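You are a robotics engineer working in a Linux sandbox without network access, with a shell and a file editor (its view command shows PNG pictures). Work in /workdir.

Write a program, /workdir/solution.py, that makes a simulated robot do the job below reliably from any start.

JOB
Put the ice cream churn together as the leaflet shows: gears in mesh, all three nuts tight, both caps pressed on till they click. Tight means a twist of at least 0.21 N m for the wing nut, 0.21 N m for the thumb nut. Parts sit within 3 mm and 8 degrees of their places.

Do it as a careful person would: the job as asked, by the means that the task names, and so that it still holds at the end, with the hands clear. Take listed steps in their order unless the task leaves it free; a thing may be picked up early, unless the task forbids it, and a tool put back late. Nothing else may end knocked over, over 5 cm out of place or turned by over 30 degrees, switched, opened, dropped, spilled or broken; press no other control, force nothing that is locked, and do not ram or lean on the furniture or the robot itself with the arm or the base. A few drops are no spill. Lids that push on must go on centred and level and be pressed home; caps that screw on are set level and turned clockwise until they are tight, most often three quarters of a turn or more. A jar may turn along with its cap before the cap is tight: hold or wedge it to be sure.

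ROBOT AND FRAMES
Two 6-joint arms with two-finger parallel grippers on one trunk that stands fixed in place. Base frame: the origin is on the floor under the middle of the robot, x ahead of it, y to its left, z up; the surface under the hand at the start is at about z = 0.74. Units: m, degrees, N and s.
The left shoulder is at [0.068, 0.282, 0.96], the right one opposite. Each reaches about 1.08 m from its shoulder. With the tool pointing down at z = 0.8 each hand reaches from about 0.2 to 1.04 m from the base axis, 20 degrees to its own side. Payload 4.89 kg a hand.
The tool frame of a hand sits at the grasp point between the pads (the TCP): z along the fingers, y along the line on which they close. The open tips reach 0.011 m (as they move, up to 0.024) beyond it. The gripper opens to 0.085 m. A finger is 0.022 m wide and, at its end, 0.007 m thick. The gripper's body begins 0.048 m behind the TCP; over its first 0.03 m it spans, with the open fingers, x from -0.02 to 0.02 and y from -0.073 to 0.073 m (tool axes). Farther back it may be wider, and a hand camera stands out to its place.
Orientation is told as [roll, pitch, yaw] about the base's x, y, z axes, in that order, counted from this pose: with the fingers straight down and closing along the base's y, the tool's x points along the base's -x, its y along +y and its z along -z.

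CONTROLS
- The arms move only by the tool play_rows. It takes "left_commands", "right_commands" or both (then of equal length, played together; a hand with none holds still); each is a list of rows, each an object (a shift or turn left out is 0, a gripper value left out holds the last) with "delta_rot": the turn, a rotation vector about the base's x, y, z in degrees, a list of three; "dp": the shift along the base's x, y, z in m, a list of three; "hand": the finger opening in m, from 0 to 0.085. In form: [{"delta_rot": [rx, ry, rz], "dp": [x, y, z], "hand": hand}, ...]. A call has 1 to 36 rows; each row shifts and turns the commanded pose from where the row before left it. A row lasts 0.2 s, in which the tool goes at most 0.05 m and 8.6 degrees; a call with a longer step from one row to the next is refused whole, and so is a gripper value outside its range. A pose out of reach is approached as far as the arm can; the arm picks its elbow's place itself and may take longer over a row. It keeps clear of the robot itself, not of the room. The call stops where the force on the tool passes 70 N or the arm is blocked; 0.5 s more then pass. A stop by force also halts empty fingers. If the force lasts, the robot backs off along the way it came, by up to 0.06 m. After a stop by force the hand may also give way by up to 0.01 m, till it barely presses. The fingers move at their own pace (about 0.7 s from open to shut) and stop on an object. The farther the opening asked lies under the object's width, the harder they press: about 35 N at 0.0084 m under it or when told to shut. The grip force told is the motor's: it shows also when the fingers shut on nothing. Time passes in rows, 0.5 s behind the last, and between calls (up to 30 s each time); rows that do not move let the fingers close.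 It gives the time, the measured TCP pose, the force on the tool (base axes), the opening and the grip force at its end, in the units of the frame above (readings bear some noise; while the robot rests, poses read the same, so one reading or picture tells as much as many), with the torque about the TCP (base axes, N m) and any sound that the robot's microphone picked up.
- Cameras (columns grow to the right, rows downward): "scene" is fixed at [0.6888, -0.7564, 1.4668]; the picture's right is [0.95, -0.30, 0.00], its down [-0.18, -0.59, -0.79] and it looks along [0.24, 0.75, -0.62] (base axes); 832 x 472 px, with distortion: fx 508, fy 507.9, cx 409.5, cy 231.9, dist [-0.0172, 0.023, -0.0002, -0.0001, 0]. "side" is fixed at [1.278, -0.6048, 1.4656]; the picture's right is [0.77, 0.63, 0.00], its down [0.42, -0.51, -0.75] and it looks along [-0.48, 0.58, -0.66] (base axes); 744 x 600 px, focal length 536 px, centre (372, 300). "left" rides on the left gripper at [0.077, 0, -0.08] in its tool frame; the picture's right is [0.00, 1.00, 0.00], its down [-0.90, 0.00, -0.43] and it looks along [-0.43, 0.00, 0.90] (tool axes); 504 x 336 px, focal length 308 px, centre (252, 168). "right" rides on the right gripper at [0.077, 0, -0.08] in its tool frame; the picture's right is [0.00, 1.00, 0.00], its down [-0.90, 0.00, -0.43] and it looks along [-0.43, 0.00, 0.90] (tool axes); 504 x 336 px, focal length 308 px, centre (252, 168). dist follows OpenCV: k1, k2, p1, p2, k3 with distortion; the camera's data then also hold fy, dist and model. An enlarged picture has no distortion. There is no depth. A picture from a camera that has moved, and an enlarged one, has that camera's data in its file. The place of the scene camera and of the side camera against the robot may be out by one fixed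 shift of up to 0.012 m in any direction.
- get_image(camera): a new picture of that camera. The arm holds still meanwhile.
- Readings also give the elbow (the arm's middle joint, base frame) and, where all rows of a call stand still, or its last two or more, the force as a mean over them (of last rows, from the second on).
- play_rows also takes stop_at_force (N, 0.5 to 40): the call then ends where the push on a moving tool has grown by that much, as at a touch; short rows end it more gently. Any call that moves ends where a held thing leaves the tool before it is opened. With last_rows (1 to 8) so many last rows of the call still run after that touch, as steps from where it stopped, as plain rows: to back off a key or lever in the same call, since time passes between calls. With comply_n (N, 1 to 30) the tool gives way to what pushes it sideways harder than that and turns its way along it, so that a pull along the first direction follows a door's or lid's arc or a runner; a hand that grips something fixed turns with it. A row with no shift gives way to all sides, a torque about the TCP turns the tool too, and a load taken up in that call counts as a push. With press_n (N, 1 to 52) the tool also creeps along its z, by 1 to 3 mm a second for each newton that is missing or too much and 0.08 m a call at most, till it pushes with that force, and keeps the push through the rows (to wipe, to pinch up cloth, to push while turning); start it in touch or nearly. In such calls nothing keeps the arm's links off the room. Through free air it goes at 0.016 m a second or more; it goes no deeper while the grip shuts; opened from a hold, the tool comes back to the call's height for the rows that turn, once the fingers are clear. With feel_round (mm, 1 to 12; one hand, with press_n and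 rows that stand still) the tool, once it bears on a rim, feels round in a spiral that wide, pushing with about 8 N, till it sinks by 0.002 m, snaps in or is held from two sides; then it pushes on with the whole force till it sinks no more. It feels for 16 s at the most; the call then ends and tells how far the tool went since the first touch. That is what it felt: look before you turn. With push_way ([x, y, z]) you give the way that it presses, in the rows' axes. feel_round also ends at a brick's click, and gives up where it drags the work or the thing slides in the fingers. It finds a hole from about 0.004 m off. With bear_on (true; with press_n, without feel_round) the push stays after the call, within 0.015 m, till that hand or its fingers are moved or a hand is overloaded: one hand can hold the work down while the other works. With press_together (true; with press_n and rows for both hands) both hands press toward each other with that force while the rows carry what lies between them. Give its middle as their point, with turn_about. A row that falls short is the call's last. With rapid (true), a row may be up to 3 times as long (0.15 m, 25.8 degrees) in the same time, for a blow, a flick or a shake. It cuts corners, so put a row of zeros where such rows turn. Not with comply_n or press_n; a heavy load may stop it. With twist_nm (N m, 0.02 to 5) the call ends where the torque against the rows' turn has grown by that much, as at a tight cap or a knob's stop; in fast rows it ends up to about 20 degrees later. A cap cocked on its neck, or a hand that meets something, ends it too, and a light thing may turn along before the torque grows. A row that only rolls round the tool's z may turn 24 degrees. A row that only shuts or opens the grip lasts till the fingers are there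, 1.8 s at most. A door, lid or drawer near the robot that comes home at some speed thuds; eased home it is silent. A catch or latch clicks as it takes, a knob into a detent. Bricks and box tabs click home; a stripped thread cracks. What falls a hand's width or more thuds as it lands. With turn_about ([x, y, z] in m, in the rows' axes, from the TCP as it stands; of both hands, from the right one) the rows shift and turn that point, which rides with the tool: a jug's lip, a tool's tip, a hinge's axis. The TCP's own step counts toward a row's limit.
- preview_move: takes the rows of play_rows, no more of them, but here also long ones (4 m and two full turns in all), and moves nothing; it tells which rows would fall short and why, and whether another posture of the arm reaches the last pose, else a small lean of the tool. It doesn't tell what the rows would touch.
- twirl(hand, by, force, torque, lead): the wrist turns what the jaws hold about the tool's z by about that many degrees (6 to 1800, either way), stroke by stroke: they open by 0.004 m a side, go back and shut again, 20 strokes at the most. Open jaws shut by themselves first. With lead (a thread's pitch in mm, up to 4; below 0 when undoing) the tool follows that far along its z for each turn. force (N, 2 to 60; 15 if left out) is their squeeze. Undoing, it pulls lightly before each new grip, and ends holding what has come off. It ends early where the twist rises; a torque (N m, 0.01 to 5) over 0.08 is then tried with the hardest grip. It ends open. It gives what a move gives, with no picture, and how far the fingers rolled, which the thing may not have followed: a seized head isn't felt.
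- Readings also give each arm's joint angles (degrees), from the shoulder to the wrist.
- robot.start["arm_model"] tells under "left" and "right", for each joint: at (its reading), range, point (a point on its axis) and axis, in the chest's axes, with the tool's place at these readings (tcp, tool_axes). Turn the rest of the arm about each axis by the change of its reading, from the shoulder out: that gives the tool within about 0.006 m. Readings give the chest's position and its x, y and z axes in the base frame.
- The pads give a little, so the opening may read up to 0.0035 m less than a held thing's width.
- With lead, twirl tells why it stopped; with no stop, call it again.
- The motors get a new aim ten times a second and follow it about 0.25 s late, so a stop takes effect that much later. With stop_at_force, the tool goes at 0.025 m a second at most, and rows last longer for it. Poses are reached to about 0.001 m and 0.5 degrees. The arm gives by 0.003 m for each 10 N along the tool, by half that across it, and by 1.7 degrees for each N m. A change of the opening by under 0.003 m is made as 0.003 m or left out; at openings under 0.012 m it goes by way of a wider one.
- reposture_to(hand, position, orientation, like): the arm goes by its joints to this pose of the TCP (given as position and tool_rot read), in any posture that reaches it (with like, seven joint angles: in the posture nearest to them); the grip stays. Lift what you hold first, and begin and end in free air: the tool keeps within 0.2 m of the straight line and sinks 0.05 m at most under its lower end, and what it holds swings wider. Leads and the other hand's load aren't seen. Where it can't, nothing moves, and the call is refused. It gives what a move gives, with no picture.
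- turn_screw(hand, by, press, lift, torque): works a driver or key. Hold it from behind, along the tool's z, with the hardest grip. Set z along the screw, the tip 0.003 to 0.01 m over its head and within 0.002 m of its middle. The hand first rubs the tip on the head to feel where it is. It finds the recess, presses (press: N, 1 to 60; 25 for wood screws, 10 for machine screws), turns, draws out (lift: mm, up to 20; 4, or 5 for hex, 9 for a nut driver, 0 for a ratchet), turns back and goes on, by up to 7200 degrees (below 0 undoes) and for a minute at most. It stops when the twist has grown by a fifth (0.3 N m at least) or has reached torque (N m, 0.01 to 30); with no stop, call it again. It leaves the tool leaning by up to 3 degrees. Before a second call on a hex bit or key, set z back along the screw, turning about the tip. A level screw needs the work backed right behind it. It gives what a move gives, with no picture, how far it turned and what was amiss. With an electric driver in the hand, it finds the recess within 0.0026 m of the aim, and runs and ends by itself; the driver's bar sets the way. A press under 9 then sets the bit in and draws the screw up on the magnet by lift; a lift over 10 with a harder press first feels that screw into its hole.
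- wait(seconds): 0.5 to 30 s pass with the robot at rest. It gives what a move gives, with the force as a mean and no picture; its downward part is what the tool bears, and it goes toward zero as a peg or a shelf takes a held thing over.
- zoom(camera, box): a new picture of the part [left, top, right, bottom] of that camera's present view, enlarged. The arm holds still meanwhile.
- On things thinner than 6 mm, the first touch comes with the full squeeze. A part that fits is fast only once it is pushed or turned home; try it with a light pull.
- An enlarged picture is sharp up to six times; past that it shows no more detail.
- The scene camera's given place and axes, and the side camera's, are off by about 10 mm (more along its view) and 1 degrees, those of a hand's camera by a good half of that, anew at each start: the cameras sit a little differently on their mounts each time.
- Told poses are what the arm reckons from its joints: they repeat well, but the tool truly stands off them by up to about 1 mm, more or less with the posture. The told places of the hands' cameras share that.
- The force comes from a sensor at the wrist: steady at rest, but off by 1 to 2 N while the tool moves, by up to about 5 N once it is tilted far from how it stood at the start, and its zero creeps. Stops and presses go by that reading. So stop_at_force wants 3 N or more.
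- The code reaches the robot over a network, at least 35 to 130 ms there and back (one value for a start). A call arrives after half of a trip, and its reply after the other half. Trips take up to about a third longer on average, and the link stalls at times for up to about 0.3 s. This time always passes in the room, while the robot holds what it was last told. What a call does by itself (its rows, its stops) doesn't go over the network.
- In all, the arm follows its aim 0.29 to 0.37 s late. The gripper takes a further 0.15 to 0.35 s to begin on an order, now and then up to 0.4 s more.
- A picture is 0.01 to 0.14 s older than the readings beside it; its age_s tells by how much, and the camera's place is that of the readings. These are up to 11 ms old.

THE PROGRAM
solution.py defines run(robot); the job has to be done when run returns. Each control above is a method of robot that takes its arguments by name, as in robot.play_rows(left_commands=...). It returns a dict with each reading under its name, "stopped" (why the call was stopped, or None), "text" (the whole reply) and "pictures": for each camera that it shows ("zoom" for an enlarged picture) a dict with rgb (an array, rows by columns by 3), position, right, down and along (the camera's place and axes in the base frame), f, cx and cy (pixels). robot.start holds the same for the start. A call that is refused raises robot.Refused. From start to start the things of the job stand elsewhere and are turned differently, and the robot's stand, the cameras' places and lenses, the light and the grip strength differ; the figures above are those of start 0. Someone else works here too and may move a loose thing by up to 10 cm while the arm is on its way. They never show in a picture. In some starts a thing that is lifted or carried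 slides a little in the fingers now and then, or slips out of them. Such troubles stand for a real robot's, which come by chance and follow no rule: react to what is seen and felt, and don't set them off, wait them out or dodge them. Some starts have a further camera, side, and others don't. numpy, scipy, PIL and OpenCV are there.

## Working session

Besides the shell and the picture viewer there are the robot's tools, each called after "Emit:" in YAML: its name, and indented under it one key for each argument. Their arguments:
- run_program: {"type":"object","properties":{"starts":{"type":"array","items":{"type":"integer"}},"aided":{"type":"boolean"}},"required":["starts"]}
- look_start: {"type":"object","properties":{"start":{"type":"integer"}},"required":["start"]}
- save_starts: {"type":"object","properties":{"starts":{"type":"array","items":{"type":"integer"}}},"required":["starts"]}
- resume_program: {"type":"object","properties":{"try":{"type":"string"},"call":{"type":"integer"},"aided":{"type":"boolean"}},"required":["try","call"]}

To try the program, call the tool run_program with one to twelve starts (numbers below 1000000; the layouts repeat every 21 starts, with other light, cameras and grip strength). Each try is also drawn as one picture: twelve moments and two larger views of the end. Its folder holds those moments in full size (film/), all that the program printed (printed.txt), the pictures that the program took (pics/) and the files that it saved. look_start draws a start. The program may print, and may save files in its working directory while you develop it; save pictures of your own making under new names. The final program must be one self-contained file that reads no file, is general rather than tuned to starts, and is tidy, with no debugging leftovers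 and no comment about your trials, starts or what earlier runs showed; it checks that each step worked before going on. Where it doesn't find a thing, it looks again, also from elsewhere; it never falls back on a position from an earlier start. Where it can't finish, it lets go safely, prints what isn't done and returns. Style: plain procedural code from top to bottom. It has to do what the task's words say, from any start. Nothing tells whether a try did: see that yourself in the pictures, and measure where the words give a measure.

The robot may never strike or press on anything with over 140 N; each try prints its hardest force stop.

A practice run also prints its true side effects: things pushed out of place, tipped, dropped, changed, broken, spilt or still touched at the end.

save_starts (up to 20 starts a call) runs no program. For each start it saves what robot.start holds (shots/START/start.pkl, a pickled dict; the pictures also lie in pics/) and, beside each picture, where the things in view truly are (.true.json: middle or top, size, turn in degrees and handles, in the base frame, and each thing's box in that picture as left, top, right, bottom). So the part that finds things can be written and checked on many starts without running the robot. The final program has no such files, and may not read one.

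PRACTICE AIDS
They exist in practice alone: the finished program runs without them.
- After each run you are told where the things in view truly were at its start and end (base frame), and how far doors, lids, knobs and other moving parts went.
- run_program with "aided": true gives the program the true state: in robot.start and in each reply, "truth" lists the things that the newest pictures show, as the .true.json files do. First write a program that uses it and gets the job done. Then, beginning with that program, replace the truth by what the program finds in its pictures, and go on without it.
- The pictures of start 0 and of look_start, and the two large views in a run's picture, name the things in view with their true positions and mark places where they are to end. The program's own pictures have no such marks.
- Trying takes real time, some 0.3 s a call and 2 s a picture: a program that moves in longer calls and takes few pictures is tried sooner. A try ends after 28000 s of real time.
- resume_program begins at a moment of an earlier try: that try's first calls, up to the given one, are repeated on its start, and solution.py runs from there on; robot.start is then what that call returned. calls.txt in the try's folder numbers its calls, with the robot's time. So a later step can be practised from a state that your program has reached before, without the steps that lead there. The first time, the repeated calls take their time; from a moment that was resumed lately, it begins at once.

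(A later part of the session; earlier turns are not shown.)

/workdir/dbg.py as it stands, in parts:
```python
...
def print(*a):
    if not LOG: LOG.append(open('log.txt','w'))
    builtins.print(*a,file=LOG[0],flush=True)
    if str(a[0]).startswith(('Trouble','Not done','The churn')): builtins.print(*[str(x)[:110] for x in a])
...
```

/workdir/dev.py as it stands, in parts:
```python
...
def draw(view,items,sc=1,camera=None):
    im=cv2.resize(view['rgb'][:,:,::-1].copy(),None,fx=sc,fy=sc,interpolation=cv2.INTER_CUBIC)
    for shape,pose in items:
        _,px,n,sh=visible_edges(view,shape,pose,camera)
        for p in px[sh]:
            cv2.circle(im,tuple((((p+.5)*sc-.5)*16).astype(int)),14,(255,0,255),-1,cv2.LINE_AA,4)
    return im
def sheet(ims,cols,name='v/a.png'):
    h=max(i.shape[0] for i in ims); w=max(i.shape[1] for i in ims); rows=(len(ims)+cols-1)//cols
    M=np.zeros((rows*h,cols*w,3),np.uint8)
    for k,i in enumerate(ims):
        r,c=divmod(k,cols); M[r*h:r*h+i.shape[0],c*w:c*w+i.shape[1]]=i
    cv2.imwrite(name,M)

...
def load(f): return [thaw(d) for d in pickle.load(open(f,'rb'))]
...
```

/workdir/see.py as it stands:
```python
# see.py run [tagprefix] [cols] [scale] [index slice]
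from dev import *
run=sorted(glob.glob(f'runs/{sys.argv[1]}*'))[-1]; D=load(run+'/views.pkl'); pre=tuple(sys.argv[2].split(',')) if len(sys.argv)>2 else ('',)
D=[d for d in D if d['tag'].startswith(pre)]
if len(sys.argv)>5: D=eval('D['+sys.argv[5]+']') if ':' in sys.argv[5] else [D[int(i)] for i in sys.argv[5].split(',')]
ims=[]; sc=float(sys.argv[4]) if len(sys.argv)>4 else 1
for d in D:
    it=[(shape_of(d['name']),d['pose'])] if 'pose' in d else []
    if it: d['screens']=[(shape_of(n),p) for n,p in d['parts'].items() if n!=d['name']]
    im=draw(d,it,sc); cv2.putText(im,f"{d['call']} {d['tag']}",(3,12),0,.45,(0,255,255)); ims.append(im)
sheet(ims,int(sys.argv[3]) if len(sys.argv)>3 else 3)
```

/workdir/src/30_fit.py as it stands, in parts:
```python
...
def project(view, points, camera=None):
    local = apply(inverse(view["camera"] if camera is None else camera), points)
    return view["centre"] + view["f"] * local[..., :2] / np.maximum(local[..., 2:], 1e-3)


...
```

```bash
cd /workdir && grep -n "slat" runs/030_start8/log.txt | cut -c1-220 | head -70; sed -n '/CHECK slat 1/,$p' runs/030_start8/log.txt | cut -c1-230 | head -70
```

```text
63:  #173 settle2 slat 1 0.50 [876.2 358.6 747.6] yaw -81.0 lean [0. 0.] moved [-1.2 -0.1 -0.4] 0.1
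64:  #175 settle1 slat 1 0.80 [876.5 358.9 747.6] yaw -81.0 lean [0. 0.] moved [0.3 0.3 0. ] 0.0
65:  #182 slide slat 1 0.63 [ 0.08  0.04 -0.01] [-0.  -0.1 -0. ] op 0.0059
66:   TRUTH take slat 1 off [ 0.1 -1.2  0.4] tilt 0 yaw -81.0 est [876.9 359.2 747.6] yaw -81.0 lean [0. 0.]
67:  #183 took slat 1 left tilt 0 roll 87 op 0.0059 N 43.4
68:  #185 slide slat 1 0.61 [-0.28  0.06 -0.47] [-0.01 -0.17 -0.01] op 0.0059
69:  SLID slat 1 [0.5 0.  0.5] yaw 0.0 lean [ 0.  -0.1]
70:   TRUTH regard slat 1 off [-0.7 -0.1 -0.2] tilt 0 yaw -90.0 est [718.5 -25.  841.2] yaw -90.3 lean [-0.1  0.2]
72:  pecked slat 1 [0.4 1.  0.7] yaw -0.4 lean [0.5 0.2] calls 4
73:  #197 settle3 slat 1 0.77 [720.5 -25.7 768.9] yaw -90.7 lean [-0.3 -0.2] moved [ 1.1 -0.9 -0.1] 0.1
74:  fitted slat 1 [34.5  0.6 29.5] yaw -0.5 lean [0. 0.]
75:   TRUTH fitted slat 1 off [-0.5  0.7  1.1] tilt 0 yaw -91.0 est [720.5 -25.7 768.9] yaw -90.7 lean [0. 0.]
76:CHECK slat 1 call 197 t 395.2 real 618
78:  #207 settle2 slat 2 0.60 [868.7 407.5 747.9] yaw -80.3 lean [0. 0.] moved [-0.9 -0.6 -0.1] 0.8
79:  #209 settle1 slat 2 0.72 [868.7 408.5 747.9] yaw -80.3 lean [0. 0.] moved [0. 1. 0.] 0.0
80:  #216 slide slat 2 0.71 [-0.19  0.03 -0.04] [-0.01  0.01 -0.01] op 0.0059
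81:   TRUTH take slat 2 off [-0.4  0.3  0.1] tilt 0 yaw -80.0 est [869.4 407.7 747.9] yaw -79.9 lean [-0.  0.]
82:  #217 took slat 2 left tilt 0 roll 89 op 0.0059 N 43.4
83:  #219 slide slat 2 0.72 [-0.46  0.25 -0.01] [-0.07 -0.08  0.01] op 0.0059
84:   TRUTH regard slat 2 off [ 0.8  1.  -8.2] tilt 0 yaw -91.0 est [720.2  38.  841.2] yaw -90.6 lean [-0.  0.]
105:  pecked slat 2 [-2.3  0.5  8.3] yaw -0.2 lean [0.2 0.1] calls 65
106:  #286 slide slat 2 0.64 [-0.9   0.08 -0.89] [-0.01  0.1  -0.01] op 0.0059
107:  SLID slat 2 [0.6 0.  0.8] yaw -0.0 lean [-0.   0.1]
108:   TRUTH regard slat 2 off [-0.1  1.5 -8.3] tilt 0 yaw -91.0 est [721.3  38.7 844.3] yaw -90.6 lean [ 0.2 -0.2]
130:  pecked slat 2 [-0.4 -1.7  5.9] yaw 0.3 lean [-0.1 -0.2] calls 78
131:Trouble: the slat 2 does not go in
132:  #367 slide slat 2 0.62 [-0.26  0.05  0.  ] [-0.02 -0.09 -0.03] op 0.0059
133:   TRUTH regard slat 2 off [-0.3  1.5 -4.5] tilt 0 yaw -80.0 est [869.1 408.4 772.5] yaw -80.1 lean [-0.2  0.3]
159:  pecked slat 2 [-1.3  1.6  3.5] yaw -0.0 lean [-0.   0.3] calls 77
163:   truth scraper slat [0.869, 0.412, 0.793] 1 -81.0
164:   truth scraper slat [0.72, -0.022, 0.815] 0 -89.0
190:  #479 settle2 slat 2 0.50 [868.7 411.9 747.4] yaw -81.8 lean [0. 0.] moved [-2.3 -0.  -0.6] 0.3
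191:Trouble: there is no room to take the slat 2
195:   truth scraper slat [0.869, 0.412, 0.793] 1 -81.0
196:   truth scraper slat [0.72, -0.022, 0.815] 0 -89.0
222:  #512 settle2 slat 2 0.53 [868.6 411.7 747.6] yaw -82.0 lean [0. 0.] moved [-2.3 -0.  -0.4] -0.0
223:Trouble: there is no room to take the slat 2
227:   truth scraper slat [0.869, 0.412, 0.793] 1 -81.0
228:   truth scraper slat [0.72, -0.022, 0.815] 0 -89.0
254:  #545 settle2 slat 2 0.58 [868.7 411.7 747.6] yaw -81.9 lean [0. 0.] moved [-2.1  0.1 -0.4] 0.1
255:Trouble: there is no room to take the slat 2
259:   truth scraper slat [0.869, 0.412, 0.793] 1 -81.0
260:   truth scraper slat [0.72, -0.022, 0.815] 0 -89.0
286:  #578 settle2 slat 2 0.51 [868.7 411.6 747.7] yaw -82.1 lean [0. 0.] moved [-1.9 -0.2 -0.3] -0.2
287:Trouble: there is no room to take the slat 2
291:   truth scraper slat [0.869, 0.412, 0.793] 1 -81.0
292:   truth scraper slat [0.72, -0.022, 0.815] 0 -89.0
318:  #611 settle2 slat 2 0.44 [868.5 411.8 747.8] yaw -82.4 lean [0. 0.] moved [-2.  -0.  -0.2] -0.5
319:Trouble: there is no room to take the slat 2
320:Not done: slat 2, lid, frame, wing nut 1, wing nut 2, large gear, small gear, shaft cap, crank, thumb nut, grip, grip cap
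CHECK slat 1 call 197 t 395.2 real 618
  #203 settle3 dasher 0.80 [720.    7.1 756.4] yaw -90.4 lean [0. 0.] moved [ 0.4 -0.1 -0.1] -0.0
  #207 settle2 slat 2 0.60 [868.7 407.5 747.9] yaw -80.3 lean [0. 0.] moved [-0.9 -0.6 -0.1] 0.8
  #209 settle1 slat 2 0.72 [868.7 408.5 747.9] yaw -80.3 lean [0. 0.] moved [0. 1. 0.] 0.0
  #216 slide slat 2 0.71 [-0.19  0.03 -0.04] [-0.01  0.01 -0.01] op 0.0059
   TRUTH take slat 2 off [-0.4  0.3  0.1] tilt 0 yaw -80.0 est [869.4 407.7 747.9] yaw -79.9 lean [-0.  0.]
  #217 took slat 2 left tilt 0 roll 89 op 0.0059 N 43.4
  #219 slide slat 2 0.72 [-0.46  0.25 -0.01] [-0.07 -0.08  0.01] op 0.0059
   TRUTH regard slat 2 off [ 0.8  1.  -8.2] tilt 0 yaw -91.0 est [720.2  38.  841.2] yaw -90.6 lean [-0.  0.]
  #223 play_ {'stop_at_force': 4} l 440.8 [0.72, 0.0373, 0.8769] [0.3, 0.1, -90.5] F [0.3, -0.4, 0.4] T [0.06, -0.09, -0.01] op 0.0059 43.1 the force
  #225 play_ {'stop_at_force': 4} l 443.1 [0.7196, 0.0373, 0.8768] [0.3, 0.1, -90.5] F [0.3, 0.3, 0.0] T [-0.06, -0.09, 0.0] op 0.0059 43.6 the force
  #229 play_ {'stop_at_force': 4} l 447.5 [0.7209, 0.0359, 0.8768] [0.3, 0.2, -91.0] F [-0.3, -0.3, 0.1] T [0.12, -0.11, -0.02] op 0.0059 43.8 the force
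  #233 play_ {'stop_at_force': 4} l 451.9 [0.7207, 0.0374, 0.8767] [0.3, 0.2, -90.5] F [-0.6, -0.2, 0.8] T [0.04, -0.19, -0.01] op 0.0059 43.1 the force
  #235 play_ {'stop_at_force': 4} l 454.3 [0.7192, 0.0369, 0.8767] [0.3, 0.2, -90.5] F [0.4, -0.4, 0.2] T [0.11, 0.0, 0.0] op 0.0059 43.7 the force
  #238 play_ {'stop_at_force': 4} l 458.0 [0.7214, 0.0357, 0.8767] [0.5, 0.0, -91.0] F [-0.1, 0.2, 0.7] T [0.1, -0.15, -0.03] op 0.0059 43.7 the force
  #241 play_ {'stop_at_force': 4} l 461.7 [0.7199, 0.0381, 0.8766] [0.3, 0.3, -90.5] F [-0.8, -0.7, 0.1] T [0.03, -0.2, -0.01] op 0.0059 43.0 the force
  #244 play_ {'stop_at_force': 4} l 465.1 [0.7201, 0.0359, 0.8766] [0.1, 0.1, -91.0] F [-0.3, 0.1, 0.9] T [0.08, -0.15, 0.0] op 0.0059 43.3 the force
  #246 play_ {'stop_at_force': 4} l 467.5 [0.722, 0.0375, 0.8762] [0.1, 0.0, -91.0] F [-0.3, -0.6, 0.2] T [0.09, -0.13, -0.02] op 0.0059 43.0 the force
  #250 play_ {'stop_at_force': 4} l 471.8 [0.7197, 0.0373, 0.8765] [0.2, 0.0, -90.5] F [-0.5, 0.1, 0.8] T [0.02, -0.12, -0.04] op 0.0059 43.9 the force
  #252 play_ {'stop_at_force': 4} l 474.1 [0.721, 0.0359, 0.8764] [0.2, 0.0, -90.5] F [-0.3, 0.7, 0.0] T [0.0, -0.13, -0.03] op 0.0059 43.5 the force
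  #255 play_ {'stop_at_force': 4} l 477.5 [0.7209, 0.038, 0.876] [0.4, 0.4, -91.0] F [-0.7, -0.6, -0.2] T [0.07, -0.18, -0.01] op 0.0059 43.2 the force
  #259 play_ {'stop_at_force': 4} l 481.8 [0.7199, 0.0362, 0.8764] [0.2, -0.1, -90.7] F [-0.7, 0.1, 0.4] T [0.12, -0.09, -0.03] op 0.0059 43.0 the force
  #262 play_ {'stop_at_force': 4} l 485.2 [0.7224, 0.0364, 0.8762] [0.3, 0.3, -90.7] F [-1.2, -0.7, 1.2] T [0.13, -0.24, -0.02] op 0.0059 43.1 the force
  #266 play_ {'stop_at_force': 4} l 489.8 [0.7197, 0.0387, 0.8759] [0.2, 0.3, -90.5] F [-0.8, -1.1, 1.0] T [0.15, -0.19, 0.0] op 0.0059 42.8 the force
  #269 play_ {'stop_at_force': 4} l 493.2 [0.7197, 0.0353, 0.8765] [0.4, -0.1, -91.0] F [-0.5, 0.8, 0.4] T [0.06, -0.13, -0.04] op 0.0059 42.9 the force
  #272 play_ {'stop_at_force': 4} l 496.5 [0.7216, 0.0382, 0.8759] [0.1, 0.3, -90.5] F [-0.4, -0.3, 0.5] T [0.01, -0.12, -0.02] op 0.0059 43.1 the force
  #276 play_ {'stop_at_force': 4} l 500.9 [0.7188, 0.0368, 0.876] [0.5, -0.2, -91.0] F [-0.4, 0.1, 0.3] T [0.04, -0.12, -0.03] op 0.0059 43.1 the force
  #280 play_ {'stop_at_force': 4} l 505.2 [0.7225, 0.0356, 0.8758] [0.2, 0.1, -91.0] F [-0.6, -0.3, 0.1] T [0.05, -0.16, -0.01] op 0.0059 43.5 the force
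  #284 play_ {'stop_at_force': 4} l 509.6 [0.7205, 0.039, 0.8759] [0.4, 0.2, -91.0] F [-0.2, 0.0, 0.8] T [0.01, -0.09, -0.02] op 0.0059 43.2 the force
  pecked slat 2 [-2.3  0.5  8.3] yaw -0.2 lean [0.2 0.1] calls 65
  #286 slide slat 2 0.64 [-0.9   0.08 -0.89] [-0.01  0.1  -0.01] op 0.0059
  SLID slat 2 [0.6 0.  0.8] yaw -0.0 lean [-0.   0.1]
   TRUTH regard slat 2 off [-0.1  1.5 -8.3] tilt 0 yaw -91.0 est [721.3  38.7 844.3] yaw -90.6 lean [ 0.2 -0.2]
  #290 play_ {'stop_at_force': 4} l 516.1 [0.7203, 0.0372, 0.9397] [0.1, -0.2, -90.9] F [-0.8, -0.6, -0.7] T [0.09, -0.12, -0.01] op 0.0059 43.5 the force
  #294 play_ {'stop_at_force': 4} l 522.9 [0.7196, 0.0371, 0.8737] [0.2, -0.1, -91.0] F [-0.1, 0.0, 0.9] T [0.03, -0.13, 0.0] op 0.0059 42.7 the force
  #296 play_ {'stop_at_force': 4} l 525.3 [0.7195, 0.0371, 0.8738] [0.1, -0.1, -91.0] F [0.1, 0.2, 1.0] T [0.01, -0.05, -0.03] op 0.0059 43.2 the force
  #300 play_ {'stop_at_force': 4} l 530.0 [0.7205, 0.0374, 0.8736] [0.0, 0.2, -90.6] F [-0.6, -0.6, 1.2] T [0.07, -0.14, -0.03] op 0.0059 43.7 the force
  #304 play_ {'stop_at_force': 4} l 534.3 [0.7196, 0.0377, 0.8735] [0.0, 0.2, -90.6] F [-0.1, -0.2, 0.5] T [0.05, -0.05, -0.04] op 0.0059 43.3 the force
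  #308 play_ {'stop_at_force': 4} l 538.7 [0.7196, 0.0358, 0.8736] [0.4, -0.1, -91.1] F [-0.7, -0.4, 1.0] T [0.12, -0.15, -0.02] op 0.0059 43.3 the force
  #312 play_ {'stop_at_force': 4} l 543.1 [0.7211, 0.039, 0.8733] [0.5, 0.2, -91.1] F [0.0, -0.2, -0.2] T [0.0, -0.04, 0.0] op 0.0059 43.2 the force
  #316 play_ {'stop_at_force': 4} l 547.5 [0.7187, 0.0371, 0.8732] [0.4, -0.2, -90.6] F [-0.6, -0.1, 0.8] T [0.08, -0.15, -0.02] op 0.0059 43.5 the force
  #318 play_ {'stop_at_force': 4} l 549.9 [0.7209, 0.0365, 0.8732] [0.4, -0.1, -90.6] F [-0.7, 0.4, 0.7] T [0.06, -0.14, -0.03] op 0.0059 43.0 the force
  #322 play_ {'stop_at_force': 4} l 554.2 [0.7201, 0.0395, 0.873] [0.3, 0.0, -90.5] F [-0.6, -0.1, 0.3] T [0.03, -0.18, -0.01] op 0.0059 43.4 the force
  #326 play_ {'stop_at_force': 4} l 558.7 [0.7185, 0.0361, 0.8731] [0.4, -0.1, -90.7] F [-0.1, 1.1, 0.2] T [-0.11, -0.06, 0.0] op 0.0059 43.4 the force
  #330 play_ {'stop_at_force': 4} l 563.0 [0.7212, 0.037, 0.8729] [0.1, 0.5, -90.7] F [-0.4, -0.6, 0.8] T [0.08, -0.14, -0.03] op 0.0059 42.6 the force
  #334 play_ {'stop_at_force': 4} l 567.4 [0.7184, 0.0381, 0.8728] [0.2, 0.1, -91.2] F [-0.8, 0.1, 1.0] T [-0.01, -0.16, -0.03] op 0.0059 43.5 the force
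  #337 play_ {'stop_at_force': 4} l 570.9 [0.7207, 0.0353, 0.8729] [0.5, -0.3, -90.7] F [-0.7, 0.1, 0.4] T [0.18, -0.12, -0.01] op 0.0059 43.7 the force
  #341 play_ {'stop_at_force': 4} l 575.3 [0.7211, 0.0388, 0.8728] [0.0, 0.3, -90.7] F [-0.7, -0.3, 0.6] T [0.05, -0.16, -0.01] op 0.0059 42.9 the force
  #345 play_ {'stop_at_force': 4} l 579.6 [0.7185, 0.0368, 0.8729] [0.4, -0.1, -90.7] F [-0.4, 0.8, 1.0] T [-0.02, -0.1, -0.03] op 0.0059 43.3 the force
  #349 play_ {'stop_at_force': 4} l 583.9 [0.7213, 0.0368, 0.8726] [-0.1, 0.1, -91.2] F [-0.4, -0.2, 0.2] T [0.04, -0.11, 0.0] op 0.0059 43.7 the force
  #353 play_ {'stop_at_force': 4} l 588.3 [0.7196, 0.0396, 0.8725] [0.8, 0.3, -90.7] F [-0.8, -0.7, 1.3] T [0.0, -0.11, -0.01] op 0.0059 43.5 the force
  #357 play_ {'stop_at_force': 4} l 592.7 [0.7193, 0.0352, 0.8726] [0.3, -0.2, -90.7] F [-0.4, 0.7, -0.1] T [0.1, -0.18, 0.0] op 0.0059 43.6 the force
  #360 play_ {'stop_at_force': 4} l 596.1 [0.7216, 0.0383, 0.8726] [0.2, 0.2, -91.0] F [0.1, -0.8, 0.2] T [0.09, -0.03, -0.01] op 0.0059 43.2 the force
  #364 play_ {'stop_at_force': 4} l 600.4 [0.7188, 0.0383, 0.8726] [0.1, -0.2, -90.5] F [-0.3, -0.1, 0.7] T [0.08, -0.1, -0.03] op 0.0059 43.1 the force
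  pecked slat 2 [-0.4 -1.7  5.9] yaw 0.3 lean [-0.1 -0.2] calls 78
Trouble: the slat 2 does not go in
  #367 slide slat 2 0.62 [-0.26  0.05  0.  ] [-0.02 -0.09 -0.03] op 0.0059
   TRUTH regard slat 2 off [-0.3  1.5 -4.5] tilt 0 yaw -80.0 est [869.1 408.4 772.5] yaw -80.1 lean [-0.2  0.3]
  #371 play_ {'stop_at_force': 4} l 610.4 [0.8693, 0.4066, 0.8664] [0.2, -0.1, -80.8] F [0.1, -1.0, 1.5] T [0.15, -0.04, 0.0] op 0.0059 43.7 the force
  #375 play_ {'stop_at_force': 4} l 614.8 [0.8687, 0.4072, 0.8663] [0.2, -0.1, -80.8] F [0.1, 0.4, 0.3] T [-0.04, -0.07, 0.0] op 0.0059 43.1 the force
  #377 play_ {'stop_at_force': 4} l 617.1 [0.8697, 0.4065, 0.8661] [0.2, -0.1, -80.8] F [-0.5, 0.3, 0.6] T [0.01, -0.11, -0.03] op 0.0059 43.4 the force
  #379 play_ {'stop_at_force': 4} l 619.5 [0.8696, 0.4076, 0.8661] [0.2, -0.1, -80.8] F [-0.5, -0.7, 0.7] T [0.11, -0.02, 0.01] op 0.0059 43.5 the force
  #381 play_ {'stop_at_force': 4} l 621.9 [0.8683, 0.4069, 0.8664] [0.1, -0.1, -80.8] F [0.0, -0.4, 0.5] T [0.06, 0.0, -0.01] op 0.0059 43.6 the force
  #385 play_ {'stop_at_force': 4} l 626.9 [0.87, 0.4059, 0.8501] [0.2, -0.1, -80.8] F [-0.4, 0.0, 0.4] T [0.01, -0.03, -0.01] op 0.0059 43.1 the force
  #387 play_ {'stop_at_force': 4} l 629.3 [0.8695, 0.4068, 0.8499] [0.2, -0.1, -80.8] F [-0.7, -0.3, -0.1] T [0.02, -0.13, -0.03] op 0.0059 43.5 the force
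  #389 play_ {'stop_at_force': 4} l 631.7 [0.87, 0.4058, 0.8499] [0.2, -0.1, -80.8] F [-0.9, -0.5, -0.2] T [0.11, -0.17, -0.02] op 0.0059 43.3 the force
  #391 play_ {'stop_at_force': 4} l 634.1 [0.8702, 0.4068, 0.8499] [0.2, -0.1, -80.8] F [-0.6, -1.0, 1.3] T [0.13, -0.02, -0.01] op 0.0059 43.3 the force
  #393 play_ {'stop_at_force': 4} l 636.5 [0.8689, 0.4065, 0.8499] [0.1, -0.1, -80.8] F [-0.2, -1.2, -0.1] T [0.18, -0.05, -0.04] op 0.0059 43.9 the force
  #397 play_ {'stop_at_force': 4} l 640.9 [0.871, 0.4061, 0.8498] [0.6, 0.2, -80.3] F [-0.8, -0.8, -0.3] T [0.1, -0.06, -0.01] op 0.0059 43.4 the force
  #400 play_ {'stop_at_force': 4} l 644.3 [0.87, 0.4079, 0.8496] [0.3, 0.3, -80.8] F [-0.6, -0.3, 0.1] T [0.04, -0.14, -0.01] op 0.0059 43.1 the force
```

```bash
cd /workdir && sed -n '160,191p' runs/030_start8/log.txt | cut -c1-200; for s in 4 5 6 10; do echo == $s; grep -n -B4 -A3 "left the tool\|slipped\|thud" runs/030_start$s/log.txt | cut -c1-210 | head -40; done
```

```text
   truth churn tub [0.72, 0.009, 0.826] 0 -90.0
   truth cream can [0.72, 0.009, 0.811] 0 -128.0
   truth dasher [0.719, 0.01, 0.842] 0 -89.0
   truth scraper slat [0.869, 0.412, 0.793] 1 -81.0
   truth scraper slat [0.72, -0.022, 0.815] 0 -89.0
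   truth can lid [0.767, 0.25, 0.752] 0 -89.0
   truth gear frame [0.661, -0.376, 0.761] 0 90.0
   truth large gear [0.947, -0.196, 0.749] 0 -87.0
   truth small gear [0.971, -0.277, 0.768] 0 -64.0
   truth crank arm [0.852, -0.23, 0.768] 0 -108.0
   truth crank grip [0.962, -0.372, 0.758] 0 -109.0
   truth wing nut [0.758, 0.363, 0.75] 0 -110.0
   truth wing nut [0.716, 0.356, 0.75] 0 -110.0
   truth shaft cap [0.725, -0.201, 0.747] 0 -93.0
   truth thumb nut [0.767, -0.178, 0.748] 0 -82.0
   truth grip cap [0.829, -0.31, 0.747] 0 -122.0
  spot tub 2 0.75 [720, 9, 90]
  spot frame 2 0.84 [661, -376, 90]
  spot stand 2 0.79 [903, 391, -82]
  spot lid 2 0.75 [767, 251, 0]
  spot crank 2 0.87 [862, -201, -108]
  spot small gear 2 0.81 [971, -276, 25]
  spot large gear 2 0.91 [947, -196, 3]
  spot shaft cap 2 0.85 [726, -201, 0]
  spot grip cap 2 0.84 [829, -310, 0]
  spot grip 2 0.8 [963, -372, 0]
  spot thumb nut 2 0.89 [767, -177, 0]
  spot wing nut 1 2 0.71 [716, 357, 70]
  spot wing nut 2 2 0.72 [758, 363, 69]
  #475 settle3 dasher 0.81 [719.3   9.8 756.6] yaw -89.4 lean [0. 0.] moved [-0.5  2.4 -0.4] 1.0
  #479 settle2 slat 2 0.50 [868.7 411.9 747.4] yaw -81.8 lean [0. 0.] moved [-2.3 -0.  -0.6] 0.3
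Trouble: there is no room to take the slat 2
== 4
103-  #247 settle1 lid 0.90 [752.6 248.2 740.2] yaw 0.0 lean [0. 0.] moved [ 0.4 -0.1  0. ] 0.0
104-  #254 slide lid 0.82 [ 0.06  0.03 -0.09] [ 0.03 -0.08  0.  ] op 0.0281
105-   TRUTH take lid off [ 0.5 -0.5 -0. ] tilt 0 yaw -93.0 est [752.4 248.5 740.2] yaw -0.0 lean [ 0. -0.]
106-  #255 took lid left tilt 0 roll -3 op 0.0281 N 38.1
107:  #256 NEWS play_rows ['heard: thud']
108:  #256 play_ {} l 493.9 [0.7526, 0.2484, 0.9842] [-0.1, -0.1, 0.2] F [0.2, 0.2, -0.3] T [-0.04, 0.03, 0.01] op 0.0 27.6 the held thing left the tool; the commanded pose is now the measured one
109:Trouble: the left hand was stopped on its way: stopped in row 6 (left hand): the held thing left the tool; the commanded pose is now the measured one
110:Trouble: the lid has slipped out of the fingers
111-   truth churn tub [0.72, 0.01, 0.826] 0 -90.0
112-   truth cream can [0.72, 0.01, 0.811] 0 -161.0
113-   truth dasher [0.719, 0.01, 0.842] 0 -88.0
== 5
106-  #219 settle1 slat 1 0.77 [880.5 368.9 748.1] yaw -110.2 lean [0. 0.] moved [0.  0.1 0. ] 0.0
107-  #226 slide slat 1 0.72 [-0.1  -0.03  0.12] [ 0.02 -0.01 -0.  ] op 0.0061
108-   TRUTH take slat 1 off [-0.8  0.2 -0.1] tilt 0 yaw -110.0 est [880.8 368.8 748.1] yaw -110.2 lean [-0.  0.]
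109-  #227 took slat 1 left tilt 0 roll -64 op 0.0061 N 40.9
110:  #228 play_ {} l 459.6 [0.8753, 0.3559, 1.0505] [-0.1, 0.1, 65.7] F [-0.6, 0.3, 1.0] T [-0.03, -0.11, 0.0] op 0.0 32.7 the held thing left the tool; the commanded pose is now the measured one
111:Trouble: the left hand was stopped on its way: stopped in row 6 (left hand): the held thing left the tool; the commanded pose is now the measured one
112:Trouble: the slat 1 has slipped out of the fingers
113-   truth churn tub [0.721, 0.011, 0.826] 0 -90.0
114-   truth cream can [0.72, 0.011, 0.811] 0 -102.0
115-   truth dasher [0.72, 0.012, 0.842] 0 -87.0
== 6
146-  #450 settle1 wing nut 2 0.82 [736.4 426.7 740.9] yaw 82.7 lean [0. 0.] moved [-0.3  0.3  0. ] 0.0
147-  #457 slide wing nut 2 0.77 [-0.24  0.01  0.39] [-0.   -0.04  0.03] op 0.0159
148-   TRUTH take wing nut 2 off [ 0.6 -0.7 -0.2] tilt 0 yaw -97.0 est [736.4 426.7 740.9] yaw 82.2 lean [0. 0.]
149-  #458 took wing nut 2 left tilt 0 roll -71 op 0.0159 N 29.7
150:  #459 NEWS play_rows ['heard: thud']
151:  #459 play_ {} l 811.5 [0.728, 0.0968, 0.9927] [0.5, 0.1, 12.5] F [0.0, 1.1, 0.8] T [-0.18, 0.01, 0.0] op 0.0 24.4 the held thing left the tool; the commanded pose is now the measured one
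152:Trouble: the left hand was stopped on its way: stopped in row 15 (left hand): the held thing left the tool; the commanded pose is now the measured one
153:Trouble: the wing nut 2 has slipped out of the fingers
154-   truth churn tub [0.721, 0.012, 0.826] 0 -90.0
155-   truth cream can [0.72, 0.011, 0.811] 0 -102.0
156-   truth dasher [0.721, 0.011, 0.842] 0 -89.0
== 10
80-  #182 settle1 slat 1 0.82 [880.8 353.4 748.1] yaw -96.2 lean [0. 0.] moved [ 0.2 -0.6  0. ] 0.0
81-  #189 slide slat 1 0.79 [-0.12  0.    0.11] [-0.    0.15  0.01] op 0.0061
82-   TRUTH take slat 1 off [ 0.3  0.6 -0.1] tilt 0 yaw -96.0 est [880.7 353.4 748.1] yaw -96.6 lean [-0.  0.]
83-  #190 took slat 1 left tilt 0 roll -79 op 0.0 N 25.0
84:  #191 play_ {} l 385.8 [0.8805, 0.35, 0.8745] [0.0, 0.2, 83.9] F [1.1, 0.2, 0.3] T [-0.03, 0.17, -0.02] op 0.0 25.3 the held thing left the tool; the commanded pose is now the measured one
85:Trouble: the left hand was stopped on its way: stopped in row 1 (left hand): the held thing left the tool; the commanded pose is now the measured one
86:Trouble: the slat 1 has slipped out of the fingers
87-   truth churn tub [0.719, 0.01, 0.826] 0 -90.0
88-   truth cream can [0.719, 0.009, 0.811] 0 -109.0
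89-   truth dasher [0.719, 0.009, 0.842] 0 -90.0
--
281-  #759 settle1 thumb nut 0.59 [ 789.8 -170.3  740.6] yaw 0.0 lean [0. 0.] moved [-0.2 -0.2  0. ] 0.0
282-  #764 slide thumb nut 0.62 [-0.84 -0.05  1.  ] [ 0.   -0.29  0.  ] op 0.0269
283-   TRUTH take thumb nut off [-0.1  0.7  0. ] tilt 0 yaw -90.0 est [ 790.1 -170.7  740.6] yaw -0.0 lean [-0.  0.]
284-  #765 took thumb nut right tilt 0 roll -6 op 0.0269 N 33.7
285:  #766 NEWS play_rows ['heard: thud']
286:  #766 play_ {} r 1422.0 [0.7481, -0.0969, 1.0125] [-0.1, -0.1, 12.5] F [-1.3, 1.4, -0.3] T [-0.21, -0.2, -0.01] op 0.0 22.5 the held thing left the tool; the commanded pose is now the measured one
287:Trouble: the right hand was stopped on its way: stopped in row 9 (right hand): the held thing left the tool; the commanded pose is now the measured one
288:Trouble: the thumb nut has slipped out of the fingers
289-   truth churn tub [0.718, 0.011, 0.826] 0 -91.0
290-   truth cream can [0.718, 0.01, 0.811] 0 -110.0
291-   truth dasher [0.718, 0.01, 0.842] 0 -90.0
```

```bash
cd /workdir && python3 see.py 030_start5 survey 3 0.9 "8:20"
```

```text
(no output)
```

View /workdir/v/a.png

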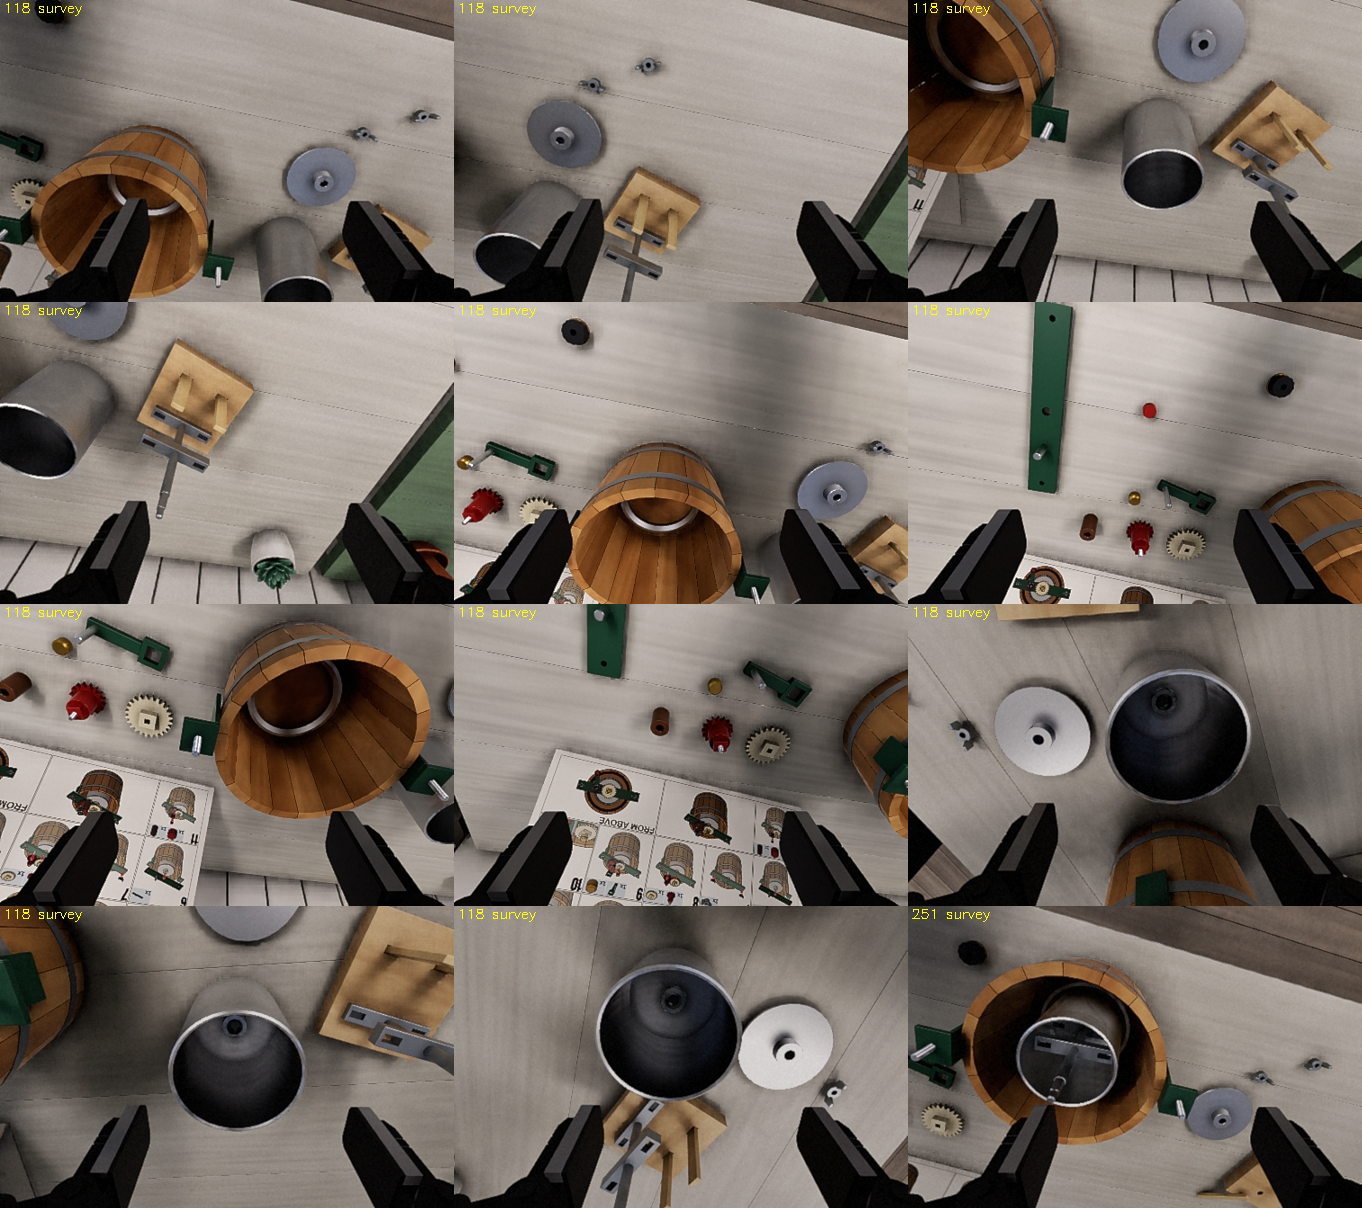

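```bash
cd /workdir && sed -n '18,75p' runs/030_start5/log.txt | cut -c1-200; python3 see.py 030_start5 survey 3 0.9 "19,20,21,22,27,28,29"
```

```text
  spot thumb nut 0 0.86 [675, -68, 0]
  spot wing nut 1 0 0.71 [736, 276, 90]
  spot wing nut 2 0 0.59 [694, 342, 115]
CHECK found call 60 t 110.7 real 392
  #64 settle2 frame 0.91 [704.9  97.2 740.3] yaw -90.4 lean [0. 0.] moved [ 0.3 -0.1  0.2] -0.0
  #66 settle1 frame 0.93 [704.7  97.3 740.3] yaw -90.4 lean [0. 0.] moved [-0.2  0.1  0. ] 0.0
  #73 slide frame 0.74 [-0.08 -0.07  0.14] [ 0.   -0.56 -0.03] op 0.04
   TRUTH take frame off [-0.5  0.5 -0.5] tilt 0 yaw -90.0 est [704.5  97.5 740.3] yaw -90.5 lean [-0.  0.]
  #74 took frame right tilt 1 roll 120 op 0.04 N 41.6
  #76 slide frame 0.83 [-0.39 -0.12  0.68] [ 0.   -0.16 -0.08] op 0.04
   TRUTH regard frame off [ 0.1  0.5 -0.8] tilt 0 yaw 0.0 est [ 759.8 -425.6  761.6] yaw -0.2 lean [-0.2  0.2]
  #80 play_ {'stop_at_force': 4} r 173.3 [0.7597, -0.425, 0.7644] [-0.1, 0.2, 0.0] F [-0.6, 0.2, -1.3] T [-0.02, -0.15, 0.0] op 0.04 41.3 the force
  pecked frame [-0.1 -0.2  0.3] yaw 0.3 lean [ 0.  -0.3] calls 4
  #86 settle2 thumb nut 0.69 [675.6 -68.4 740.5] yaw 0.0 lean [0. 0.] moved [ 0.2 -0.1  0.4] 0.0
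  #88 settle1 thumb nut 0.59 [675.7 -68.4 740.5] yaw 0.0 lean [0. 0.] moved [ 0.1 -0.1  0. ] 0.0
Trouble: the hand missed the thumb nut
   truth churn tub [0.872, -0.005, 0.826] 0 -91.0
   truth cream can [0.946, 0.226, 0.799] 0 -74.0
   truth dasher [0.945, 0.372, 0.84] 0 -110.0
   truth scraper slat [0.897, 0.416, 0.793] 0 -110.0
   truth scraper slat [0.88, 0.369, 0.793] 0 -110.0
   truth can lid [0.814, 0.243, 0.752] 0 -90.0
   truth gear frame [0.76, -0.425, 0.761] 0 0.0
   truth large gear [0.947, -0.184, 0.749] 0 -95.0
   truth small gear [0.937, -0.264, 0.768] 0 -79.0
   truth crank arm [0.853, -0.211, 0.768] 0 -105.0
   truth crank grip [0.93, -0.346, 0.758] 0 -78.0
   truth wing nut [0.735, 0.277, 0.75] 0 -95.0
   truth wing nut [0.694, 0.342, 0.75] 0 -69.0
   truth shaft cap [0.872, -0.286, 0.747] 0 -114.0
   truth thumb nut [0.669, -0.14, 0.748] 0 -102.0
   truth grip cap [0.733, -0.294, 0.747] 0 -91.0
  spot tub 2 0.78 [873, -5, 89]
  spot frame 2 0.79 [760, -425, 0]
  spot stand 2 0.81 [917, 382, -110]
  spot lid 2 0.83 [815, 243, 0]
  spot can 2 0.77 [946, 226, 0]
  spot crank 2 0.84 [861, -182, -105]
  spot small gear 2 0.79 [937, -264, 12]
  spot large gear 2 0.86 [947, -184, -5]
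  spot shaft cap 2 0.86 [873, -286, 0]
  spot grip cap 2 0.64 [734, -294, 0]
  spot grip 2 0.83 [930, -346, 0]
  spot thumb nut 2 0.0 None
  spot wing nut 1 2 0.79 [735, 277, 85]
  spot wing nut 2 2 0.78 [695, 342, 111]
  spot thumb nut 0 0.83 [670, -141, 0]
  #124 settle2 tub 0.89 [872.4  -5.6 740. ] yaw -91.2 lean [0. 0.] moved [-0.4 -0.2 -0.1] -0.2
  #126 settle1 tub 0.86 [872.6  -5.6 740. ] yaw -91.2 lean [0. 0.] moved [0.2 0.1 0. ] 0.0
  #139 settle2 tub 0.88 [721.   10.6 739.6] yaw -89.6 lean [0. 0.] moved [0.4 0.2 0.3] 0.1
  #146 settle3 tub 0.86 [720.8  10.7 739.9] yaw -89.6 lean [0. 0.] moved [-0.3  0.1  0.3] 0.0
  #150 settle2 can 0.90 [946.4 225.8 740.1] yaw 0.0 lean [0. 0.] moved [ 0.5  0.  -0. ] 0.0
  #152 settle1 can 0.91 [946.5 225.9 740.1] yaw 0.0 lean [0. 0.] moved [0.1 0.2 0. ] 0.0
  #159 slide can 0.90 [-0.05  0.13 -0.06] [ 0.03  0.12 -0.  ] op 0.0048
   TRUTH take can off [-0.9  0.8 -0.1] tilt 0 yaw -73.0 est [947.7 227.2 740.1] yaw -0.0 lean [-0. -0.]
  #160 took can left tilt 0 roll -1 op 0.0048 N 40.0
  #162 slide can 0.95 [-0.14  0.29 -0.14] [-0.01  0.09 -0.01] op 0.0048
   TRUTH regard can off [ 0.2  0.3 -0.3] tilt 0 yaw -102.0 est [721.   10.6 886.3] yaw -29.5 lean [-0.1 -0.3]
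```

View /workdir/v/a.png

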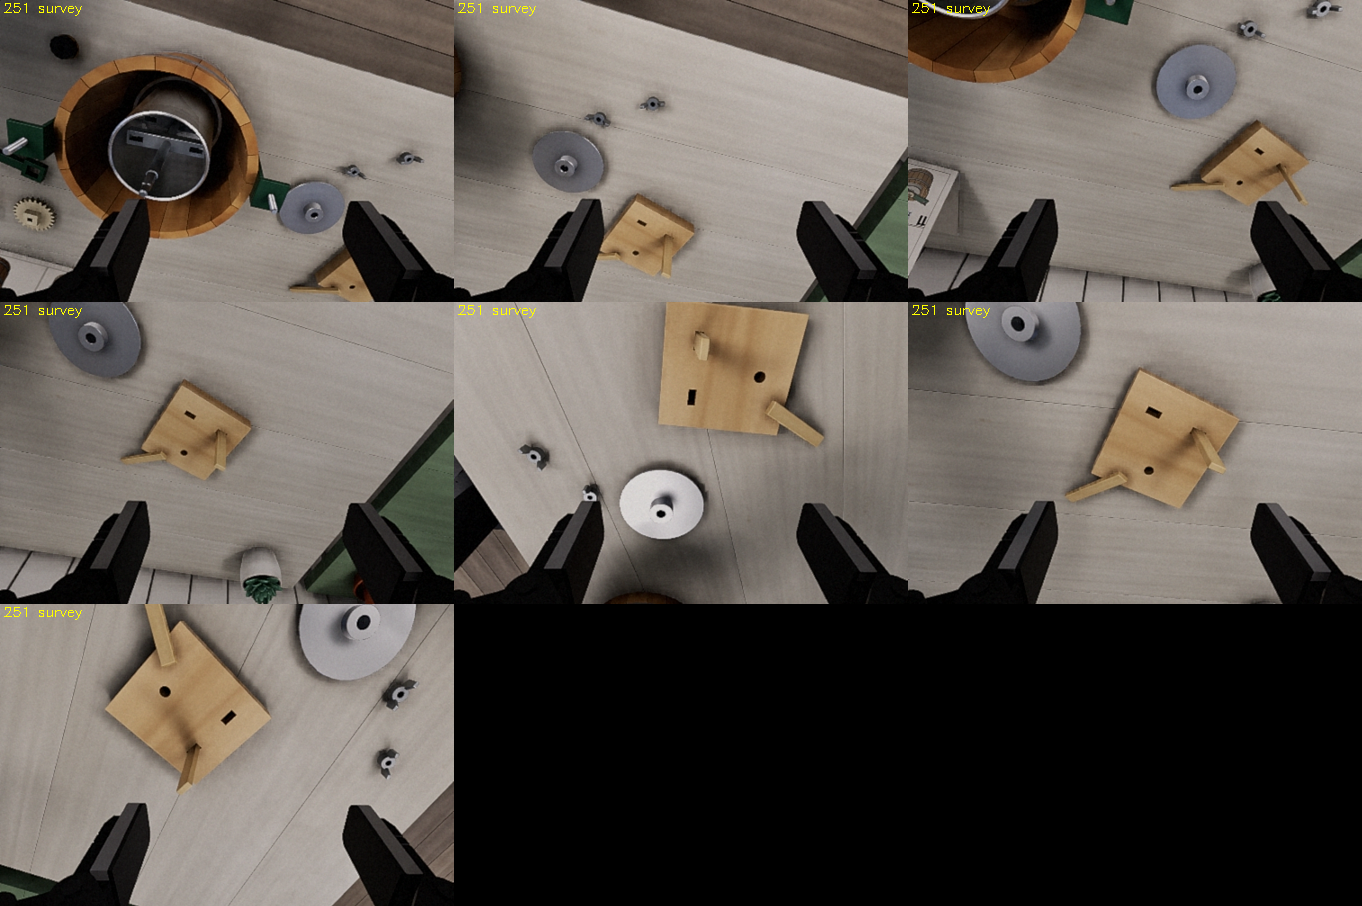

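```bash
cd /workdir && sed -n '152,260p' runs/030_start6/log.txt | grep -v "truth\|spot [^w]" | cut -c1-200; python3 see.py 030_start10 "settle thumb" 4 0.66 "3:15"; python3 - <<'E'
import json,glob
f=sorted(glob.glob('/workdir/shots/5/pics/*.true.json'))[0]
d=json.load(open(f)); print([t for t in (d if isinstance(d,list) else d['things']) if 'slat' in t['name']][:1])
E
```

```text
Trouble: the left hand was stopped on its way: stopped in row 15 (left hand): the held thing left the tool; the commanded pose is now the measured one
Trouble: the wing nut 2 has slipped out of the fingers
  spot wing nut 2 2 0.0 None
  spot wing nut 2 0 0.8 [727, 153, 41]
  #490 settle3 tub 0.66 [720.7  11.9 740.6] yaw -89.4 lean [0. 0.] moved [-0.5 -0.1  0.6] 0.0
  #494 settle2 wing nut 2 0.75 [726.9 152.5 740.4] yaw 40.2 lean [0. 0.] moved [ 0.4 -0.1  0.4] -0.7
  #496 settle1 wing nut 2 0.74 [726.2 152.  740.4] yaw 40.2 lean [0. 0.] moved [-0.7 -0.5  0. ] 0.0
Trouble: the hand missed the wing nut 2
  spot wing nut 2 2 0.49 [729, 155, 41]
  spot wing nut 2 0 0.62 [923, -178, 78]
  #531 settle3 tub 0.56 [731.1  25.1 739.8] yaw -79.7 lean [0. 0.] moved [-0.4 -0.  -0.3] 0.0
  #535 settle2 wing nut 2 0.24 [ 926.8 -182.1  739.9] yaw 79.5 lean [0. 0.] moved [ 3.8 -4.4 -0.1] 1.9
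Trouble: the wing nut 2 is not where it was
  spot wing nut 2 2 0.37 [929, -171, 70]
  spot wing nut 2 0 0.53 [1112, -202, 13]
  #565 settle3 tub 0.55 [731.9  25.  739.6] yaw -80.0 lean [0. 0.] moved [ 0.3 -0.1 -0.5] 0.0
  #569 settle2 wing nut 2 0.23 [1111.5 -209.1  740.2] yaw 2.8 lean [0. 0.] moved [-0.4 -7.4  0.1] -10.0
Trouble: the wing nut 2 is not where it was
[{'name': 'scraper slat', 'centre': [0.897, 0.416, 0.793], 'size': [0.014, 0.006, 0.09], 'yaw': -110.0, 'tilt': 0, 'foot_top_z': [0.748, 0.838], 'box': [347, 265, 370, 304]}]
```

View /workdir/v/a.png

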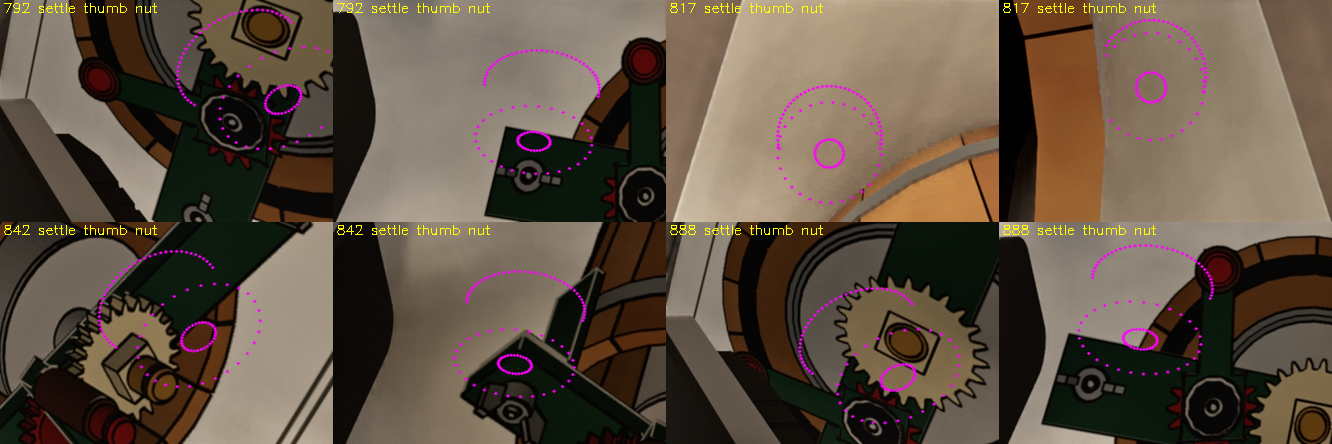

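```bash
cd /workdir && grep -n "thumb" runs/030_start10/log.txt | tail -22 | cut -c1-150; python3 - <<'E'
from dev import *
D=[d for d in load('runs/030_start10/views.pkl') if d['tag']=='survey']
print([d['call'] for d in D])
c=[d['call'] for d in D if d['call']>766][0]
V=[d for d in D if d['call']==c]
ims=[]
for v in V:
    im=draw(v,[],0.9); p=project(v,np.array([.809,-.152,.748]))*0.9
    cv2.circle(im,tuple(p.astype(int)),25,(255,0,255),1); ims.append(im)
sheet(ims,3)
E
```

```text
314:  #792 settle2 thumb nut 0.20 [1085.6 -571.7  740. ] yaw 0.0 lean [0. 0.] moved [-2.1  7.9 -0.1] 0.0
315:Trouble: the thumb nut is not where it was
330:   truth thumb nut [0.809, -0.152, 0.747] 180 -29.0
336:  spot thumb nut 2 0.32 [1075, -564, 0]
339:  spot thumb nut 0 0.36 [630, 72, 0]
341:  #817 settle2 thumb nut 0.03 [631.7  63.4 740.1] yaw 0.0 lean [0. 0.] moved [ 1.4 -8.7  0. ] 0.0
342:Trouble: the thumb nut is not where it was
357:   truth thumb nut [0.809, -0.152, 0.747] 180 -29.0
363:  spot thumb nut 2 0.0 None
366:  spot thumb nut 0 0.34 [1112, -395, 0]
368:  #842 settle2 thumb nut 0.25 [1110.3 -391.4  740. ] yaw 0.0 lean [0. 0.] moved [-2.2  3.5 -0.1] 0.0
369:Trouble: the thumb nut is not where it was
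384:   truth thumb nut [0.809, -0.152, 0.747] 180 -29.0
390:  spot thumb nut 2 0.0 None
393:  spot thumb nut 0 0.38 [612, -103, 0]
395:Trouble: the thumb nut can't be looked at
410:   truth thumb nut [0.809, -0.152, 0.747] 180 -29.0
416:  spot thumb nut 2 0.27 [619, -83, 0]
419:  spot thumb nut 0 0.35 [1089, -561, 0]
421:  #888 settle2 thumb nut 0.23 [1082.4 -567.5  740.1] yaw 0.0 lean [0. 0.] moved [-6.5 -6.9 -0. ] 0.0
422:Trouble: the thumb nut is not where it was
423:Not done: thumb nut, grip, grip cap
[17, 17, 17, 17, 17, 17, 17, 17, 214, 214, 214, 214, 214, 214, 214, 214, 214, 214, 214, 781, 781, 781, 781, 781, 781, 781, 806, 806, 806, 806, 806, 806, 806, 831, 831, 831, 831, 831, 831, 831, 856, 856, 856, 856, 856, 856, 856, 877, 877, 877, 877, 877, 877, 877]
```

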